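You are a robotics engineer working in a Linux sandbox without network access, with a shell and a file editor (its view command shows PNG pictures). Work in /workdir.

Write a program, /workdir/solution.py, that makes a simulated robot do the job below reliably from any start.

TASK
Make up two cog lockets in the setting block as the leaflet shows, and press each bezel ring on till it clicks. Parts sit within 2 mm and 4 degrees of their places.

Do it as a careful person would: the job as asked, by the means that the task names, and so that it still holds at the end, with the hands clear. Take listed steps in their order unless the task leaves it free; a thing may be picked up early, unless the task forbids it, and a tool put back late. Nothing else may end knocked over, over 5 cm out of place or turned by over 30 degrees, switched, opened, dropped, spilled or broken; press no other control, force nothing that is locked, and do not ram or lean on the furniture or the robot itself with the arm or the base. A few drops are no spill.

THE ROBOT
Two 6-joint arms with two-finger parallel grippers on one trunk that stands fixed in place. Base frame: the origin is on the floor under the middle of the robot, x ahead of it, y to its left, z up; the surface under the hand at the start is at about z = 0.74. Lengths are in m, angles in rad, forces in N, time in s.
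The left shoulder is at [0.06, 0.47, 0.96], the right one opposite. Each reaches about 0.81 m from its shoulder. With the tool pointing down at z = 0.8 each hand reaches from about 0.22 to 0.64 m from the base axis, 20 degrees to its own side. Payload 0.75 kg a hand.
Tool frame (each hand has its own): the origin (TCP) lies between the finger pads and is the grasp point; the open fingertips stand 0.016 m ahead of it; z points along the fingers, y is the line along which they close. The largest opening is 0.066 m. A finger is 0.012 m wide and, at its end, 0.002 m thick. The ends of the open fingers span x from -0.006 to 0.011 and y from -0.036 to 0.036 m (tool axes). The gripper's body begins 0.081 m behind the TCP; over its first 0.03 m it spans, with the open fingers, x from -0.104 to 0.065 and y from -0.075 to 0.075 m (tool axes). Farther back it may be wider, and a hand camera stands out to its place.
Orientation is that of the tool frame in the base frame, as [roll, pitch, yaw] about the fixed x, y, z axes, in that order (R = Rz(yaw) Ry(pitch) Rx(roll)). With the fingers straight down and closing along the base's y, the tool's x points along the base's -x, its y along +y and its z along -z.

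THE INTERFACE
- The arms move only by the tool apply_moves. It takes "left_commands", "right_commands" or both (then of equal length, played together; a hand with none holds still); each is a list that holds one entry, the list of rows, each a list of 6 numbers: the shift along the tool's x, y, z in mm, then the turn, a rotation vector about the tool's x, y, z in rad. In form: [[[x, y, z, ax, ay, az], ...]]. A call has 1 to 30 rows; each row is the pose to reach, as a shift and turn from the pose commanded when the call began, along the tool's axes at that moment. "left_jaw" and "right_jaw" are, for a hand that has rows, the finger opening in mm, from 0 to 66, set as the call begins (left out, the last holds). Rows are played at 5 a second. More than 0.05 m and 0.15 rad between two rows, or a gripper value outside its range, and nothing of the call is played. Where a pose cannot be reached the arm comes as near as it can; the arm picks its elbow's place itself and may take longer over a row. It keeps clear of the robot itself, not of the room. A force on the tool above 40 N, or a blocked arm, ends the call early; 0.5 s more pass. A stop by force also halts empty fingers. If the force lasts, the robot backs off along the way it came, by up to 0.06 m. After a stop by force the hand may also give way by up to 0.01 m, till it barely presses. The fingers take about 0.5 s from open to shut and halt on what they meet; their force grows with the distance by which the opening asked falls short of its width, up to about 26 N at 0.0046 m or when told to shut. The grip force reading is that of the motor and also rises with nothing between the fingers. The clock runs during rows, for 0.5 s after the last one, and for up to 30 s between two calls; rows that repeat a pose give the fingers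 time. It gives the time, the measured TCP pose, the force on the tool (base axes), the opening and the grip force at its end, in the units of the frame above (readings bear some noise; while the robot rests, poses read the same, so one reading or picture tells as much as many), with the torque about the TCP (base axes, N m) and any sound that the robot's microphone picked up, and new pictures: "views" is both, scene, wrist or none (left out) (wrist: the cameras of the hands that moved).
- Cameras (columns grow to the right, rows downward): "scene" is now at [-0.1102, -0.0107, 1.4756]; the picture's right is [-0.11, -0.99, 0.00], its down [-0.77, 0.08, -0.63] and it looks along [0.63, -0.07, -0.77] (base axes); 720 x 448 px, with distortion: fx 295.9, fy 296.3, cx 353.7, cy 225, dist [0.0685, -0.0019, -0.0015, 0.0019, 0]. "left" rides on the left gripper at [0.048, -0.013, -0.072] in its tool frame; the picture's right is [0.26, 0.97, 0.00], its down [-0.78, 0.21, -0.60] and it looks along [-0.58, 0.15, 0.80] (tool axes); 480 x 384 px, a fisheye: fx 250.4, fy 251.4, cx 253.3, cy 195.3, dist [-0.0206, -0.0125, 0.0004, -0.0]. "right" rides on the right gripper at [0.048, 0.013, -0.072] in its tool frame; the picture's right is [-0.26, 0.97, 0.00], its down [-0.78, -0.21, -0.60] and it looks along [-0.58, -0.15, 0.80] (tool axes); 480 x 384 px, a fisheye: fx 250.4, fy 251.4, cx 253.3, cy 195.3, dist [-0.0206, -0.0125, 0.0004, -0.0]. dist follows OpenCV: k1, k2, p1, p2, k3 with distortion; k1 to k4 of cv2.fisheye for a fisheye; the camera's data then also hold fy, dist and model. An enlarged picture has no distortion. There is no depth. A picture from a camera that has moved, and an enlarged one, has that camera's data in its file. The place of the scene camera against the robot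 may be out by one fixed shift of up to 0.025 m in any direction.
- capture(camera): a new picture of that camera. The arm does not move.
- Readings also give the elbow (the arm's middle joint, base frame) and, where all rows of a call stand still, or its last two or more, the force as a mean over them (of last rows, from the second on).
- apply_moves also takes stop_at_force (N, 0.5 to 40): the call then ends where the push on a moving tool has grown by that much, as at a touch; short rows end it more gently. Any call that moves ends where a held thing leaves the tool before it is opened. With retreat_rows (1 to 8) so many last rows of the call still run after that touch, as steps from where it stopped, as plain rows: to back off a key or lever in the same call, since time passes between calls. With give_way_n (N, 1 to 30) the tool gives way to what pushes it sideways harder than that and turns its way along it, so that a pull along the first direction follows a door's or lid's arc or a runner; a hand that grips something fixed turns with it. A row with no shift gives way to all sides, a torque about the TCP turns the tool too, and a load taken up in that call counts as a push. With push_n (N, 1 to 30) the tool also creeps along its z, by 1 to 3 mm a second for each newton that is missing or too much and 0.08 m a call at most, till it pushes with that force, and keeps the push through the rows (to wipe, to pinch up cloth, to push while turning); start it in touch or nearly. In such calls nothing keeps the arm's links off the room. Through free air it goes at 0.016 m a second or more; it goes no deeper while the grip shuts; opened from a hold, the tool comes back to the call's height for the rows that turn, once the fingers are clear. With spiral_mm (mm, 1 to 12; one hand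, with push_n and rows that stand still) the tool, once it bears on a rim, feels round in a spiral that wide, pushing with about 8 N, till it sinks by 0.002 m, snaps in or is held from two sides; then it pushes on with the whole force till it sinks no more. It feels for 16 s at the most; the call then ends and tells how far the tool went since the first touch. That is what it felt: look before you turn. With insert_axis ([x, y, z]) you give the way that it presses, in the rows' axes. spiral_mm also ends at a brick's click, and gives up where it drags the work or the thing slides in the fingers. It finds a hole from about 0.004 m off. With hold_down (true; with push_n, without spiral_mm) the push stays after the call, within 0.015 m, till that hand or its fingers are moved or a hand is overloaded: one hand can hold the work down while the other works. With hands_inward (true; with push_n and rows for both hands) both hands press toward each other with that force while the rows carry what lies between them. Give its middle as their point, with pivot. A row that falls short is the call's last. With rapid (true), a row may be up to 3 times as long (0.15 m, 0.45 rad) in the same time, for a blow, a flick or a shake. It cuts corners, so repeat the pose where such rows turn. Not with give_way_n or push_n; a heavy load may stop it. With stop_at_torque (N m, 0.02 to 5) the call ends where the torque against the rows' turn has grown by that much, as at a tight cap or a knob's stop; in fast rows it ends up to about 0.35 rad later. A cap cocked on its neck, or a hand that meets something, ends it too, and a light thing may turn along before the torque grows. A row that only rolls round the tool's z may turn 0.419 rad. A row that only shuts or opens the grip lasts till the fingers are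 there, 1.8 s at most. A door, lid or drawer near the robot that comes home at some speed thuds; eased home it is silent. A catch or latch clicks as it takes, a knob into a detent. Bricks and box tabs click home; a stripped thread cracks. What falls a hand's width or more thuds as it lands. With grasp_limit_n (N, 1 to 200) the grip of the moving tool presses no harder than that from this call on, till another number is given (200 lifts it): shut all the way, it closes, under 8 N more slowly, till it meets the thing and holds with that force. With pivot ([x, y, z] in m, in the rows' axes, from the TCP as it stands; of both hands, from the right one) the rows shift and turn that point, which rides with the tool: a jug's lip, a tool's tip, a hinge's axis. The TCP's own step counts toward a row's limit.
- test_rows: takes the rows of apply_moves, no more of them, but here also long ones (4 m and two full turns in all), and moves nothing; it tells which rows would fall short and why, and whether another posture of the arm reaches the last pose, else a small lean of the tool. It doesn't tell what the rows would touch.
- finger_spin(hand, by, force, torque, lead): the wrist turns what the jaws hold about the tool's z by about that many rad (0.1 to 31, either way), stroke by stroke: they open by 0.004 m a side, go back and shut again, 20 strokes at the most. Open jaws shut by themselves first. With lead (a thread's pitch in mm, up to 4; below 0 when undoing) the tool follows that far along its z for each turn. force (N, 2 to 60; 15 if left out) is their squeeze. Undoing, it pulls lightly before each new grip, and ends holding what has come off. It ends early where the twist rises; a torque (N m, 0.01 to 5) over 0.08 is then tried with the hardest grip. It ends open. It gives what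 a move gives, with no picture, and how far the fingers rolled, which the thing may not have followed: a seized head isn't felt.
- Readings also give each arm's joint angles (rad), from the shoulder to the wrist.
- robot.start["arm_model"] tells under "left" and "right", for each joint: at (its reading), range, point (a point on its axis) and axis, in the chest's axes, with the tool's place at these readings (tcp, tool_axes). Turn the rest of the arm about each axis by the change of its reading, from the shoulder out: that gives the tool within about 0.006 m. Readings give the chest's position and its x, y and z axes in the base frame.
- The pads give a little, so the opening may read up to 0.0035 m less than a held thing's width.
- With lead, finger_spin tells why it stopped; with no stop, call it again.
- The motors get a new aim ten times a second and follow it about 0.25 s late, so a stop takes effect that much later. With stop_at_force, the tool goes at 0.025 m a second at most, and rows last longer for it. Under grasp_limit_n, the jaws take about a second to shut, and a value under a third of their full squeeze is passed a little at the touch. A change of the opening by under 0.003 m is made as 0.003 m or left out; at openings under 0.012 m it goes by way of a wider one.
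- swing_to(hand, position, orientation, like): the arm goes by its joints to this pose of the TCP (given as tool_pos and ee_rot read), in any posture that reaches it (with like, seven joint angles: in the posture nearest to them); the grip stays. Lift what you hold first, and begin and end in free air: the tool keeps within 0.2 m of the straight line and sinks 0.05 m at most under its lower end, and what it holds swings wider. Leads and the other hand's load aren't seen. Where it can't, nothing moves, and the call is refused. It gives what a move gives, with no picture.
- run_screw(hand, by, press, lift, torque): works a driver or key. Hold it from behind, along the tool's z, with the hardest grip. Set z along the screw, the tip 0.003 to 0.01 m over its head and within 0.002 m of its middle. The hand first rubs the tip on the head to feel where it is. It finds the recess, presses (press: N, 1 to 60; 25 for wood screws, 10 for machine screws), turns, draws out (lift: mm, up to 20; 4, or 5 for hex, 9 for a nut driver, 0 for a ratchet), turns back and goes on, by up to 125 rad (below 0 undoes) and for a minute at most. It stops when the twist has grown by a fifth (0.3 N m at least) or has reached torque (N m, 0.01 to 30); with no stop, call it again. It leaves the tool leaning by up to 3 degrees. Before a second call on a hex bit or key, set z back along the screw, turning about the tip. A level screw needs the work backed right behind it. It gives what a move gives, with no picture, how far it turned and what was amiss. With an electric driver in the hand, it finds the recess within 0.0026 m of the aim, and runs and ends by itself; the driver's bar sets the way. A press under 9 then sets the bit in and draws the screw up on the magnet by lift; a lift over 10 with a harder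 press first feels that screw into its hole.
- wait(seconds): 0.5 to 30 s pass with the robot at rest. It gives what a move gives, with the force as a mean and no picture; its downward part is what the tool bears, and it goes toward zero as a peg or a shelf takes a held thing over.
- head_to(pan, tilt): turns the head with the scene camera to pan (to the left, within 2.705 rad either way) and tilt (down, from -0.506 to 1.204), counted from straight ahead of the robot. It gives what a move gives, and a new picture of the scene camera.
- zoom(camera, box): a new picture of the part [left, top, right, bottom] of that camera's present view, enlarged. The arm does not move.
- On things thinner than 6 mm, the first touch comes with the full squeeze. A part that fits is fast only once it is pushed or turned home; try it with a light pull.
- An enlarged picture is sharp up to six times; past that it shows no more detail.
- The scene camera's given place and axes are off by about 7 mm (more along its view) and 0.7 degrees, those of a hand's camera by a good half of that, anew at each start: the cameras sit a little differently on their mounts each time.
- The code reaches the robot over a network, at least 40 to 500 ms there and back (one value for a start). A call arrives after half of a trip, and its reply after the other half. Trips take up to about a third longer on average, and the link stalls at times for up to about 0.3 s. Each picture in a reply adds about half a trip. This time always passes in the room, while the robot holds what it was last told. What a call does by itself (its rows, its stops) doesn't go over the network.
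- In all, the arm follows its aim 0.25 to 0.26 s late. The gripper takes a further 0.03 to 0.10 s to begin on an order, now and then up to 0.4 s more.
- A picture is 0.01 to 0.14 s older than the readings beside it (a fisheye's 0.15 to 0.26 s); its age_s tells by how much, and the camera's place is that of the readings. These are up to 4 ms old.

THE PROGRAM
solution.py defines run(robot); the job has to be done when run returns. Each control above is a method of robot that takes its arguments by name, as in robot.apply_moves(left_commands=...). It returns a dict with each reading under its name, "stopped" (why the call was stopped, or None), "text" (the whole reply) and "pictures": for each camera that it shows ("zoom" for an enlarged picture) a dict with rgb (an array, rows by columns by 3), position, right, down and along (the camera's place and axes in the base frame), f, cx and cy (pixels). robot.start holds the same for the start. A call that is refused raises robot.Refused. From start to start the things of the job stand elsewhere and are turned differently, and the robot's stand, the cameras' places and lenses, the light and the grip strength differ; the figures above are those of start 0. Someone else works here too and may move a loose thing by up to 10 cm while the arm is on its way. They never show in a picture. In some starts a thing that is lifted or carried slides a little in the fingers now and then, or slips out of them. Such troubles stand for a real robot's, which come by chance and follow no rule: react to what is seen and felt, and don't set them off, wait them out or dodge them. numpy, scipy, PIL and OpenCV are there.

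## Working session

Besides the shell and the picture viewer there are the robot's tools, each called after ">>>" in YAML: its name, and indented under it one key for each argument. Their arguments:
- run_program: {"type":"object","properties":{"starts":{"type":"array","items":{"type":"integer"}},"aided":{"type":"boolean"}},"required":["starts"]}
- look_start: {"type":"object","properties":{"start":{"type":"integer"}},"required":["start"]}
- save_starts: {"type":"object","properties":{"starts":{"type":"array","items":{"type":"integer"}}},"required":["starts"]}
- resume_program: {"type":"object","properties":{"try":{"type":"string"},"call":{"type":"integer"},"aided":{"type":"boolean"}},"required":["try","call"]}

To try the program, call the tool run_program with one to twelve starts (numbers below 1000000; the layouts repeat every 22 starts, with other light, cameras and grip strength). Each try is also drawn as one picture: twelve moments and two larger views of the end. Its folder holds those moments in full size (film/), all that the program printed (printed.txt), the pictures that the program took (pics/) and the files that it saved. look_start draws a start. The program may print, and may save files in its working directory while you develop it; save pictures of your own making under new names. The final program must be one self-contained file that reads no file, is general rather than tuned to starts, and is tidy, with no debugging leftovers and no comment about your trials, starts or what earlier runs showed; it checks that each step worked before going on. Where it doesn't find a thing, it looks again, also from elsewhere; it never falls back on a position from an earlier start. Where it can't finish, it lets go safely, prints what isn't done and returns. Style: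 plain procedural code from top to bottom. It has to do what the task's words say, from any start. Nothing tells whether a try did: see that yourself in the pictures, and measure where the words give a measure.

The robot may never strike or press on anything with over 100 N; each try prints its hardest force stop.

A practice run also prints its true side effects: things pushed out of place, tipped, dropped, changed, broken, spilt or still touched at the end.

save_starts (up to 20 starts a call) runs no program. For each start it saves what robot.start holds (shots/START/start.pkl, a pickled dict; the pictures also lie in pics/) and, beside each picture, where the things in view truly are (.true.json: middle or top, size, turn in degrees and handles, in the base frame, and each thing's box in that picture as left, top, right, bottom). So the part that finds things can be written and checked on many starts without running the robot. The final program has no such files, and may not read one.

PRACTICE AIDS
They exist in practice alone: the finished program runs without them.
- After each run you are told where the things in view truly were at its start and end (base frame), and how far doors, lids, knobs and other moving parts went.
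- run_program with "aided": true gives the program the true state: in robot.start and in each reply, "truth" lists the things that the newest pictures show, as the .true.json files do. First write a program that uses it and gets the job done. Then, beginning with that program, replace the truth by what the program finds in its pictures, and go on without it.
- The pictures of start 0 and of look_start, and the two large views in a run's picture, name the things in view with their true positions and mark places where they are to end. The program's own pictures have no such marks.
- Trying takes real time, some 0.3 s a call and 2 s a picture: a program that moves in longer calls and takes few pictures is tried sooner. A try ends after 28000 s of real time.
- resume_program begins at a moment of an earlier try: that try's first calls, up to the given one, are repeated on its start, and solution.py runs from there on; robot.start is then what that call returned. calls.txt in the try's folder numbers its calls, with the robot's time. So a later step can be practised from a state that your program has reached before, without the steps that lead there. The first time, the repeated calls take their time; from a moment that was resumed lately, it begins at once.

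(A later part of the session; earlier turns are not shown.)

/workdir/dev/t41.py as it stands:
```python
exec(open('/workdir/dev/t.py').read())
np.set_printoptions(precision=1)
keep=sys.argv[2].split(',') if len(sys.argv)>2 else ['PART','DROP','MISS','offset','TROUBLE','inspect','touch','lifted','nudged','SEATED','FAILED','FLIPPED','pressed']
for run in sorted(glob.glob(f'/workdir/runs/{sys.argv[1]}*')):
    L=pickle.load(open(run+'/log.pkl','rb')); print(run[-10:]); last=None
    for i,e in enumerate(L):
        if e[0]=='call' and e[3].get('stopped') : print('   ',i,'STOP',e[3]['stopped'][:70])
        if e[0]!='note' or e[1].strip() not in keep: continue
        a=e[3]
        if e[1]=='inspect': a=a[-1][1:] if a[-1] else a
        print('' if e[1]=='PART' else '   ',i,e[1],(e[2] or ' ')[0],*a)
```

```bash
cd /workdir; python3 dev/t41.py 037_start120 PART,TROUBLE,leads,find_part,SLID,grip,lifted,choose,check | awk '/PART   bezel 1/{f=1} f' | cut -c1-170 | head -44; for s in 116 121; do python3 dev/t41.py 037_start$s PART,TROUBLE,find_part,grip,lifted,turns,over,held,nudged,choose,inspect | awk '/PART   cog 1/{f=1} /PART   lens -1/{f=0} f' | cut -c1-150; done
```

```text
 1065 PART   bezel 1 731.6
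    1067 choose l 0.63 [-0.4 -0.7]
    1096 find_part   bezel 0.78 1.0 [ 79.6 227.4  21.1] 0
    1097 grip l [ 78.7 227.9  18.1] 8.5 ('bezel', [80.0, 183.0, -9.7], 0, 0)
    1113   check l [-0.9 -1.8  0.2] 1.0
    1118 lifted l [ 2.6 -0.1  4.7] 0.1 1.0 50.3 ('bezel', [80.0, 181.0, -9.7], 2, 0)
    1119 STOP stopped in row 5 (left hand): the held thing left the tool; the comman
    1120 TROUBLE   the left arm was stopped: stopped in row 5 (left hand): the held thing left the tool; the 
    1132 choose r 0.35 [0.6]
    1138 choose r 0.35 [0.6 0.6]
    1157 choose r 0.47 [0.6]
    1165 choose l 0.63 [-0.6]
    1172 choose l 0.35 [-0.5]
    1177 leads   [  0.4 156.   -3.    6.6] [  0.4  39.  147.    9. ] [  0.4 156.   12.    6.6] [ 89.  219.   19.3]
    1179 choose r 0.35 [0.6]
    1205 find_part   bezel 0.42 0.5 [ 0.1 44.4 31.6] 0
    1207 choose l 0.35 [-0.4]
    1237 find_part   bezel 0.45 0.42 [ 87.2 221.   23.2] 11
    1239 choose r 0.63 [0.4]
    1269 find_part   bezel 0.1 0.09 [165.4  -2.4   4.8] 11
    1271 choose l 0.47 [-0.6]
    1303 find_part   bezel 0.15 0.11 [ 37.6 146.9   9. ] 0
    1305 choose r 0.63 [0.4]
    1338 find_part   bezel 0.08 0.05 [156.8  12.7   6.8] 16
    1339 TROUBLE   the bezel was not found
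    1352 choose r 0.35 [0.6]
    1358 choose r 0.35 [0.6 0.6]
    1377 choose r 0.47 [0.6]
    1385 choose l 0.63 [-0.6]
    1392 choose l 0.35 [-0.5]
    1397 leads   [  0.4 156.   -6.    6.6] [  0.4 156.    9.    6.6] [  0.4  36.  147.    9. ] [ 89.  219.   19.3]
    1399 choose r 0.35 [0.6]
    1425 find_part   bezel 0.45 0.62 [ 0.2 44.5 31.8] 0
    1427 choose l 0.35 [-0.4]
    1455 find_part   bezel 0.48 0.42 [ 87.2 221.1  23.3] 12
    1457 choose r 0.63 [0.4]
    1486 find_part   bezel 0.1 0.07 [157.5  -5.6   6.6] 16
    1488 choose r 0.63 [0.4]
    1513 find_part   bezel 0.12 0.08 [166.7  13.7   4.6] 10
    1515 choose l 0.47 [-0.6]
    1544 find_part   bezel 0.17 0.18 [ 35.2 147.5   9. ] 0
    1545 TROUBLE   the bezel was not found
    1558 choose r 0.35 [0.6]
    1564 choose r 0.35 [0.6 0.6]
 549 PART   cog 1 372.9
    551 choose l 0.63 [-0.5 -0.5]
    596 find_part   cog 0.2 1.0 [96.6 64.  21.5] 0
    597 grip l [95.7 64.5 15. ] 8.5 ('cog', [97.0, 20.0, -10.0], 0, 0)
    628 lifted l [ 0.5 -0.   5.8] 0.0 0.98 37.7 ('cog', [97.0, 21.0, -10.0], 0, 0)
    645   held l [-0.1  0.  -0.5] 0.85
    647 over l [1.3 1.3 6.6] 0.4
    682   held l [ 0.1 -0.1 -0.5] 0.8
    684 over l [0.3 0.6 0. ] -3.4
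    699   held l [-0.3  0.1 -4.5] 0.74
    701 over l [-0.4 -0.3 -1.1] -2.3
    706 inspect   [0.0, -1.0, 6.0] -2 0
    713 turns   1 0.77 [-0.1 -2.2] ('case', [0.6, 0.0, 0.3], 0, 0) ('cog', [0.0, -1.0, 6.0], -2, 0)
 560 PART   cog 1 375.0
    562 choose l 0.63 [-0.5 -0.5]
    603 find_part   cog 0.23 1.0 [96.4 63.4 21.7] 0
    604 grip l [95.6 63.9 15.2] 8.5 ('cog', [97.0, 20.0, -10.0], 0, 0)
    625 lifted l [ 2.2 -0.   7. ] 0.0 0.97 37.8 ('cog', [98.0, 20.0, -9.0], 0, 0)
    640   held l [-0.1  0.1 -0.3] 0.77
    642 over l [-1.7 -1.1  7.2] -0.4
    657   held l [ 0.  -0.  -1.2] 0.79
    659 over l [ 0.1 -0.1  0.4] -4.2
    664 inspect   [0.0, -1.0, 6.0] -4 0
    671 turns   1 0.75 [-0.5 -4.4] ('case', [0.6, 0.0, 0.3], 0, 0) ('cog', [0.0, -1.0, 6.0], -4, 0)
    673 choose r 0.47 [0.6 0.7]
    718 STOP stopped in row 1 (right hand): the held thing left the tool; the comma
    719 TROUBLE   the right arm was stopped: stopped in row 1 (right hand): the held thing left the tool; th
    732 choose r 0.35 [0.6]
    738 choose r 0.51 [0.6 0.6]
    754 inspect   [1.0, -2.0, 6.0] -2 0
    761 turns   1 0.7 [ 3.3 -0.9] ('case', [0.6, -1.2, 0.3], 2, 0) ('cog', [1.0, -2.0, 6.0], -2, 0)
    763 choose r 0.47 [0.6 0.6]
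    791 turns   1 0.78 [ 2.2 -2.4] ('case', [0.6, -1.1, 0.3], 1, 0) ('cog', [1.0, -2.0, 6.0], -3, 0)
```

```bash
cd /workdir && wc -l src/* && cat src/a_base.py src/b_vision.py
```

```text
  122 src/a_base.py
  295 src/b_vision.py
   93 src/bb_room.py
  180 src/c_arm.py
  184 src/d_look.py
  505 src/z_run.py
 1379 total
"""Makes up two cog lockets in the setting block with two arms and their hand cameras.

The board frame has its origin on the table under the middle of the setting block, x away from
the robot, y to the left and z up. Lengths are in m and angles in rad.
"""
import cv2
import numpy as np
from scipy.ndimage import distance_transform_edt, gaussian_filter1d, uniform_filter1d
from scipy.spatial.transform import Rotation

MM = 0.001
UP = np.array([0.0, 0.0, 1.0])
TABLE_HEIGHT = 0.74

# The tops of the job board and the setting block: near edge, far edge, half length and height.
BOARD = MM * np.array([-74.3, 144.4, 279.3, 9])
BLOCK = MM * np.array([-41.7, 41.7, 89.8, 29.3])
POCKET = MM * np.array([0, 45, 31])    # the middle of the left pocket's floor
POCKET_RADIUS, RING_RADIUS, RING_TOP = 26 * MM, 30.6 * MM, 4 * MM    # the white ring round a pocket

# The parts, in the leaflet's order. stand: where the left one's lowest edge lies at first; post: the
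# radius of what it stands on; hollow: how far that reaches up into it; radius and edge: the size of
# its rim; grip: how far the fingers reach under it; seat: how high it ends over the pocket's floor;
# touch: where to press on it to slide it, along the way and up.
PARTS = {
    'case': dict(stand=(-15, 145, 19), post=15, hollow=0, radius=25.6, edge=7.4, grip=2, seat=0, touch=(0, 0, 4.7)),
    'disc': dict(stand=(-15, 225, 21), post=11.8, hollow=0, radius=20, edge=1, grip=7, seat=4.7, touch=(-13, 0, 1)),
    'cog': dict(stand=(97, 65, 21), post=11.8, hollow=0, radius=19.5, edge=2, grip=6.5, seat=5.7, touch=(14, 0, 2)),
    'lens': dict(stand=(80, 145, 21), post=11.8, hollow=0, radius=19.9, edge=3, grip=6, seat=8.5, touch=(11, 0, 5.5)),
    'bezel': dict(stand=(80, 228, 21), post=23, hollow=4, radius=25.3, edge=5.5, grip=3, seat=7.4, touch=(22, 0, 5.5)),
}
PARTS = {kind: {key: MM * np.array(value) for key, value in part.items()} for kind, part in PARTS.items()}
PERIOD = {'case': 2 * np.pi, 'cog': np.pi / 3}    # the turn after which these look the same again
INSIDE = ('disc', 'cog', 'lens')
NECK_BORE, NECK_RADIUS, NECK_TOP = 20.5 * MM, 22.8 * MM, 11.5 * MM    # the case's neck
NECK_GRIP = 9.4 * MM    # the height at which the fingers take a case that is in its pocket
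BAIL = np.array([29.3, 0, 7.4]) * MM
SIDES = {-1: 'right', 1: 'left'}
ALL_PARTS = {(kind, side) for kind in PARTS for side in SIDES}

# The lowest corner of a leaning finger, and the other end of its tip (tool frame, y left out).
CORNER = np.array([-0.8 * MM, 0.0, 16 * MM])
TIP_END = np.array([8.7 * MM, 0.0, 16 * MM])
# Points all over a finger, with y counted from its inner face, and on the gripper's body.
FINGER = MM * np.array([(x, y, 16 - up) for up in range(0, 60, 2) for y in np.linspace(0, 2.5 + 0.4 * up, 3)
                        for x in np.linspace(-0.8 - 0.39 * up, 8.7 + 0.22 * up, 4)])
BODY = MM * np.array([(x, y, -81) for x in (-104, -75) for y in range(-75, 76, 15)])

# What rises outward across an edge, as weights of the logarithms of red, green and blue.
TO_BLUE = np.array([-0.5, 0.0, 0.5])
TO_LIGHT = np.array([0.17, 0.17, 0.17])
TO_RED = np.array([1.0, -1.0, 0.0])
TO_BOARD = TO_BLUE - TO_LIGHT
OFF_COPPER = TO_BLUE - TO_RED - 0.5 * TO_LIGHT

JOINTS = [0, 1, 3, 4, 5, 6]
STIFFNESS = np.array([200, 200, 210, 30, 95, 10])    # of the joints, in N m for each rad
ZOOM_BOX = [135, 70, 375, 262]
CLEAR, CRUISE = 53 * MM, 74 * MM    # a height over all that is on the board, and the command that keeps it
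LIFT = np.array([0, -0.034, -0.024, 0, 0, 0])    # takes up the friction of shoulder and elbow, so that no lift begins with a dip
POOR_GRIP = 2.6    # the cost of a plan above which a grip is not tried
DESCENT = MM * np.array([8, 5, 3, 2, 1.5, 1, 0.5, 0])    # the last rows of a descent, as heights


class Trouble(Exception):
    """A step that could not be done."""


# ---------------------------------------------------------------- poses

def turn(vector):
    return cv2.Rodrigues(np.asarray(vector, float))[0]


def turn_vector(rotation):
    return Rotation.from_matrix(rotation).as_rotvec()


def pose(rotation, position):
    result = np.eye(4)
    result[:3, :3], result[:3, 3] = rotation, position
    return result


def shift(vector):
    return pose(np.eye(3), vector)


def inverse(frame):
    return pose(frame[:3, :3].T, -frame[:3, :3].T @ frame[:3, 3])


def apply(frame, points):
    return np.asarray(points) @ frame[:3, :3].T + frame[:3, 3]


def level(position, yaw):
    return pose(turn(yaw * UP), position)


def yaw_of(frame):
    return np.arctan2(frame[1, 0], frame[0, 0])


def tilt_of(frame):
    return np.arccos(min(1, frame[2, 2]))


def wrapped(angle, period):
    return (angle + period / 2) % period - period / 2


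def grid(centre, reach, step):
    steps = np.arange(-reach, reach + step / 2, step)
    return centre + np.array([(x, y, 0) for x in steps for y in steps if np.hypot(x, y) <= reach])


def motion(twist, pivot):
    rotation = turn(twist[3:])
    return pose(rotation, pivot - rotation @ pivot + twist[:3])


# ---------------------------------------------------------------- pictures

def camera_pose(picture):
    axes = np.column_stack([picture['right'], picture['down'], picture['along']])
    left, _, right = np.linalg.svd(axes)
    return pose(left @ right, picture['position'])


def project(picture, points):
    """Pixels of points given in the camera's frame."""
    x, y, z = np.moveaxis(points, -1, 0)
    if picture.get('model') == 'fisheye':
        radius = np.hypot(x, y) + 1e-12
        angle = np.arctan2(radius, z)
        scale = angle * np.polyval([*picture['dist'][::-1], 1], angle ** 2) / radius
        x, y = x * scale, y * scale
    else:
        x, y = x / np.maximum(z, 1e-3), y / np.maximum(z, 1e-3)
        if 'dist' in picture:
            k1, k2, p1, p2, k3 = picture['dist']
            r2 = x * x + y * y
            scale = np.polyval([k3, k2, k1, 1], r2)
            x, y = (x * scale + 2 * p1 * x * y + p2 * (r2 + 2 * x * x),
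                    y * scale + 2 * p2 * x * y + p1 * (r2 + 2 * y * y))
    return np.stack([picture['f'] * x + picture['cx'], picture.get('fy', picture['f']) * y + picture['cy']], -1)


def sample(image, pixels):
    pixels = pixels.astype(np.float32)
    return cv2.remap(image.astype(np.float32), pixels[..., 0], pixels[..., 1], cv2.INTER_LINEAR)


def tone(rgb, weights):
    return (np.log(rgb + 15.0) * weights).sum(-1)


def top_view(picture, camera, centre, half, step):
    """The picture as seen from above on the level of centre; rows run along x, columns along y."""
    x, y = (np.arange(-round(h / step), round(h / step) + 1) * step for h in half)
    places = np.stack(np.meshgrid(x, y, [0.0], indexing='ij'), -1)[:, :, 0] + centre
    return sample(picture['rgb'], project(picture, apply(inverse(camera), places))), places


# An outline is an array with a row for each edge point: its place, its direction (anticlockwise
# from above) and what rises outward across it.

def line(start, end, rise, count=40):
    start, end = np.array(start, float), np.array(end, float)
    along = (end - start) / np.linalg.norm(end - start)
    return np.column_stack([np.linspace(start, end, count + 2)[1:-1], np.tile([*along, *rise], (count, 1))])


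def circle(centre, radius, rise, count=90):
    angle = np.arange(count) * 2 * np.pi / count
    out = np.column_stack([np.cos(angle), np.sin(angle), 0 * angle])
    return np.column_stack([centre + radius * out, np.cross(UP, out), np.tile(rise, (count, 1))])


def rectangle(size, rise):
    near, far, half, height = size
    corners = np.array([(near, -half, height), (far, -half, height), (far, half, height), (near, half, height)])
    return np.vstack([line(a, b, rise, int(np.linalg.norm(b - a) / (2.5 * MM)))
                      for a, b in zip(corners, np.roll(corners, -1, 0))])


def far_side(outline, eye):
    """The part of a top face's outline whose wall is turned away from the eye."""
    return outline[((eye - outline[:, :3]) * np.cross(outline[:, 3:6], UP)).sum(1) < 0]


def moved(frame, outline):
    return np.column_stack([apply(frame, outline[:, :3]), outline[:, 3:6] @ frame[:3, :3].T, outline[:, 6:]])


def find_edges(picture, pixels, normals, rises, reach):
    """How far along its normal each edge lies in the picture, and whether it is there at all."""
    steps = np.arange(-reach - 3, reach + 3.1, 0.5)
    rgb = sample(picture['rgb'], pixels[:, None] + steps[:, None] * normals[:, None])
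    blur = 2 * np.clip(reach / 7, 0.9, 3)
    profile = tone(rgb, rises[:, None])
    slope = gaussian_filter1d(profile, blur, axis=1, order=1) * blur
    score = slope
    if reach <= 4:
        score = np.linalg.norm(gaussian_filter1d(rgb, blur, axis=1, order=1), axis=2) * (slope > 0)
    best = (score * (1 - 0.4 * (steps / reach) ** 2))[:, 6:-6].argmax(1) + 6
    rows = np.arange(len(best))
    before, peak, after = (score[rows, best + k] for k in (-1, 0, 1))
    fine = np.clip(0.5 * (before - after) / np.minimum(before - 2 * peak + after, -1e-9), -1, 1)
    return steps[best] + 0.5 * fine, (slope[rows, best] > 0.015) & (np.abs(steps[best]) < reach)


def fit_outlines(view, bodies, reaches):
    """The motions that lay outlines on a view's edges, and the share of each that then fits.

    A body is an outline, a pivot, and how far it is likely to shift and to turn about the pivot on
    each axis. Further bodies ride on the first.
    """
    picture, to_camera = view['picture'], inverse(view['camera'])
    height, width = view['hidden'].shape
    outlines, pivots, slack = zip(*bodies)
    owner = np.repeat(range(len(bodies)), [len(outline) for outline in outlines])
    twist = np.zeros(6 * len(bodies))

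    def motions(twist):
        first, *others = map(motion, twist.reshape(-1, 6) * slack, pivots)
        return [first] + [first @ other for other in others]

    def placed(twist):
        return np.vstack([moved(to_camera @ change, outline) for change, outline in zip(motions(twist), outlines)])

    def misses(twist):
        return (project(picture, placed(twist)[seen, :3]) * normals).sum(1) - goals

    for reach in reaches:
        now = placed(twist)
        pixels = project(picture, now[:, :3])
        seen = (now[:, 2] > 0.02) & (pixels > 6).all(1) & (pixels < [width - 7, height - 7]).all(1)
        seen[seen] = ~view['hidden'][pixels[seen, 1].astype(int), pixels[seen, 0].astype(int)]
        if seen.sum() < 20:
            return motions(0 * twist), [0.0] * len(bodies)
        now, pixels = now[seen], pixels[seen]
        along = project(picture, now[:, :3] + 1e-4 * now[:, 3:6]) - pixels
        normals = along[:, ::-1] * [-1, 1] / np.linalg.norm(along, axis=1)[:, None]
        offsets, found = find_edges(picture, pixels, normals, now[:, 6:], reach)
        goals, scale = (pixels * normals).sum(1) + offsets, max(0.4, reach / 5)
        slopes = np.column_stack([(misses(twist + 1e-3 * unit) + offsets) / 1e-3 for unit in np.eye(len(twist))])
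        for _ in range(6):
            miss = misses(twist)
            weights = found / (1 + (miss / scale) ** 2) / (4 * scale) ** 2
            twist -= np.linalg.solve(slopes.T @ (slopes * weights[:, None]) + np.eye(len(twist)),
                                     slopes.T @ (weights * miss) + twist)
    fits = found & (np.abs(misses(twist)) < 1.2)
    return motions(twist), [fits[owner[seen] == k].sum() / max(40, np.sum(owner[seen] == k)) for k in range(len(bodies))]


def finger_outline(opening):
    """The edges by which the fingertips stand out in the hand camera's picture (tool frame)."""
    edges = []
    for side in (1, -1):
        across = np.array([0, side * opening / 2, 0])
        corner, end = CORNER + across, TIP_END + across
        back = end + [0, side * 3.2 * MM, 0]
        for a, b in ((corner + 18 * MM * np.array([-0.36, side * 0.10, -1]), corner), (corner, end),
                     (back, back + 12 * MM * np.array([0.215, side * 0.40, -1]))):
            edges.append(line(*(a, b)[::-side], TO_LIGHT, 20))
    return np.vstack(edges)


def finger_mask(picture, mount, opening):
    """The pixels of a hand camera's picture that the fingers or the lens's rim may cover."""
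    mask = np.zeros(picture['rgb'].shape[:2], np.uint8)
    hull = MM * np.array([(11, -1, 17), (-2, -1, 17), (11, 5, 17), (-2, 5, 17),
                          (-30, 3, -55), (22, 0, -55), (28, 36, -55), (-30, 45, -55)])
    for side in (1, -1):
        points = (hull + [0, opening / 2, 0]) * [1, side, 1]
        pixels = np.clip(project(picture, apply(inverse(mount), points)), -5000, 5000)
        cv2.fillConvexPoly(mask, cv2.convexHull(pixels.astype(np.int32)), 1)
    if picture.get('model') == 'fisheye':
        rows, columns = np.indices(mask.shape)
        mask[np.hypot(columns - picture['cx'], rows - picture['cy']) > 0.98 * picture['f']] = 1
    return cv2.dilate(mask, np.ones((7, 7), np.uint8)) > 0


def stand_place(kind, side):
    return PARTS[kind]['stand'] * [1, side, 1]


def pocket_place(side):
    return POCKET * [1, side, 1]


def hole(centre, radius, rise, count=30):
    return circle(centre, radius, rise, count) * [1, 1, 1, -1, -1, -1, 1, 1, 1]


def ring_outline():
    """The outer edge of a pocket's white ring, about the middle of the pocket's floor."""
    return circle(RING_TOP * UP, RING_RADIUS, -TO_LIGHT, 120)


def block_outline():
    rings = [moved(shift(pocket_place(side)), ring_outline()) for side in (1, -1)]
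    return np.vstack(rings + [rectangle(BLOCK, TO_BLUE + TO_LIGHT)])


def rim_outline(kind):
    """A part's rim as it stands out against the board or the block."""
    radius = PARTS[kind]['radius'] - MM * {'cog': 1.3, 'bezel': 0.6}.get(kind, 0)
    return circle(PARTS[kind]['edge'] * UP, radius, OFF_COPPER if kind == 'cog' else TO_BOARD, 60)


def windows_outline():
    window = hole(MM * np.array([0, 10.2, 2]), 3.95 * MM, OFF_COPPER)
    return np.vstack([moved(level(0, np.radians(60 * k)), window) for k in range(6)])


def bail_outline():
    """A case's bail as it stands out against the pocket's white ring and the block."""
    loop = circle(BAIL, 5.3 * MM, -TO_LIGHT, 40)
    return np.vstack([hole(BAIL, 2.7 * MM, -TO_LIGHT), loop[loop[:, 0] > 31.5 * MM]])


def part_outline(kind):
    """The sharpest edges of a part from above, about the middle of its underside."""
    top, radius = PARTS[kind]['edge'] * UP, PARTS[kind]['radius']
    if kind == 'case':
        body, loop = circle(top, radius, TO_BOARD, 120), circle(BAIL, 5.3 * MM, TO_BOARD, 40)
        return np.vstack([body[6:-5], loop[loop[:, 0] > 27 * MM], hole(BAIL, 2.7 * MM, TO_BOARD)])
    if kind == 'cog':
        tooth = MM * np.array([(16.8, -2.1, 2), (19.5, -1.25, 2), (19.5, 1.25, 2), (16.8, 2.1, 2)])
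        tooth = np.vstack([line(a, b, OFF_COPPER, 3) for a, b in zip(tooth, tooth[1:])])
        return np.vstack([moved(level(0, np.radians(20 * k - 3)), tooth) for k in range(18)] + [windows_outline()])
    return circle(top, 18.5 * MM, TO_BLUE - TO_RED, 120) if kind == 'bezel' else circle(top, radius, TO_BLUE, 120)


def faces(kind):
    """The outlines that a part may show: a cog's teeth stand differently on its other face."""
    outline = part_outline(kind)
    return [outline] + [outline * [1, -1, 1, -1, 1, 1, 1, 1, 1]] * (kind == 'cog')


def board_outline(taken, eye):
    """All that stands out on the board, where taken names the parts that have left their stands."""
    edges = [rectangle(BOARD, -TO_BLUE)]
    for side in (1, -1):
        for kind, part in PARTS.items():
            place = stand_place(kind, side)
            if (kind, side) in taken or kind == 'lens':
                edges.append(far_side(circle(place + part['hollow'] * UP, part['post'], TO_BLUE, 40), eye))
            elif kind != 'cog':
                edges.append(far_side(circle(place + part['edge'] * UP, part['radius'], TO_BLUE, 60), eye))
    return np.vstack(edges)


def edge_scores(view, outline, poses, blur=2):
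    """How well an outline lies on a view's edges at each of these poses."""
    picture = view['picture']
    slopes = np.dstack(np.gradient(cv2.GaussianBlur(tone(picture['rgb'], outline[0, 6:]), (0, 0), 1.2))[::-1])
    slopes *= ~view['hidden'][..., None] / (np.linalg.norm(slopes, axis=2, keepdims=True) + 0.01)
    frames = inverse(view['camera']) @ poses
    pixels, ahead = (project(picture, points @ frames[:, :3, :3].transpose(0, 2, 1) + frames[:, None, :3, 3])
                     for points in (outline[:, :3], outline[:, :3] + 1e-4 * outline[:, 3:6]))
    normals = (ahead - pixels)[..., ::-1] * [-1, 1] / np.linalg.norm(ahead - pixels, axis=2, keepdims=True)
    return (sample(cv2.GaussianBlur(slopes, (0, 0), blur), pixels) * normals).sum(2).mean(1)


def best_turn(view, outline, frame, period, step=0.02):
    """A pose turned about its own axis until an outline lies best on the edges, and how well."""
    poses = frame @ np.array([level(0, yaw) for yaw in np.arange(-period / 2, (period + step) / 2, step)])
    scores = edge_scores(view, outline, poses)
    return poses[scores.argmax()], scores.max()


def band_tones(view, centre, inner, outer, rise):
    """A tone all round a level band, with a row for each radius and a column for each 5 degrees."""
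    points = np.array([circle(centre, radius * MM, rise, 72)[:, :3] for radius in np.linspace(inner, outer, 20)])
    return tone(sample(view['picture']['rgb'], project(view['picture'], apply(inverse(view['camera']), points))), rise)


def find_neck(view, near, reach=2.5 * MM):
    """The middle of a case's underside, by the dark line round its neck, and how clear that is."""
    step, top = 0.1 * MM, near + (NECK_TOP - 0.2 * MM) * UP
    half = [NECK_RADIUS + reach + 2 * MM] * 2
    rgb, places = top_view(view['picture'], view['camera'], top, half, step)
    clear, _ = top_view(dict(view['picture'], rgb=~view['hidden']), view['camera'], top, half, step)
    light = tone(rgb, TO_LIGHT)
    dark = np.clip((cv2.GaussianBlur(light, (0, 0), 4) - cv2.GaussianBlur(light, (0, 0), 1.2)) / 0.015, -1, 1) * clear
    radii = np.hypot(*np.indices((481, 481)) - 240) * step
    rings = [np.exp(-((radii - NECK_RADIUS - more * MM) / (0.12 * MM)) ** 2) for more in (-0.2, 0, 0.2)]
    score = np.max([cv2.filter2D(dark, -1, ring / ring.sum()) for ring in rings], 0)
    score -= np.linalg.norm(places - top, axis=2) > reach
    return near + places.reshape(-1, 3)[score.argmax()] - top, score.max()


def find_board(picture):
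    """The board frame in the base frame, roughly, from a picture of the head's camera."""
    step, middle = 4 * MM, np.array([0.5, 0, TABLE_HEIGHT + BOARD[3]])
    rgb, places = top_view(picture, camera_pose(picture), middle, (0.5, 0.9), step)
    navy = 1.0 * ((tone(rgb, TO_BLUE) > 0.1) & (rgb[..., 2] > 1.15 * rgb[..., 1]))
    wood = 1.0 * (tone(rgb, TO_BLUE) < -0.05)
    x, y = np.meshgrid(*[np.arange(-85, 86) * step] * 2, indexing='ij')
    best, frame = 0.32, None
    for yaw in np.radians(np.arange(-40, 41, 2)):
        ahead, aside = x * np.cos(yaw) + y * np.sin(yaw), y * np.cos(yaw) - x * np.sin(yaw)
        beyond = np.maximum(np.maximum(BOARD[0] - ahead, ahead - BOARD[1]), np.abs(aside) - BOARD[2])
        inside, around = (part / part.sum() for part in (beyond < 0, (beyond > 0) & (beyond < 25 * MM)))
        score = cv2.filter2D(navy, -1, inside - around) * cv2.filter2D(wood, -1, around)
        if score.max() > best:
            best = score.max()
            frame = level(places.reshape(-1, 3)[score.argmax()] - BOARD[3] * UP, yaw)
    if frame is None:
        raise Trouble('the job board is not in view')
    return frame
```

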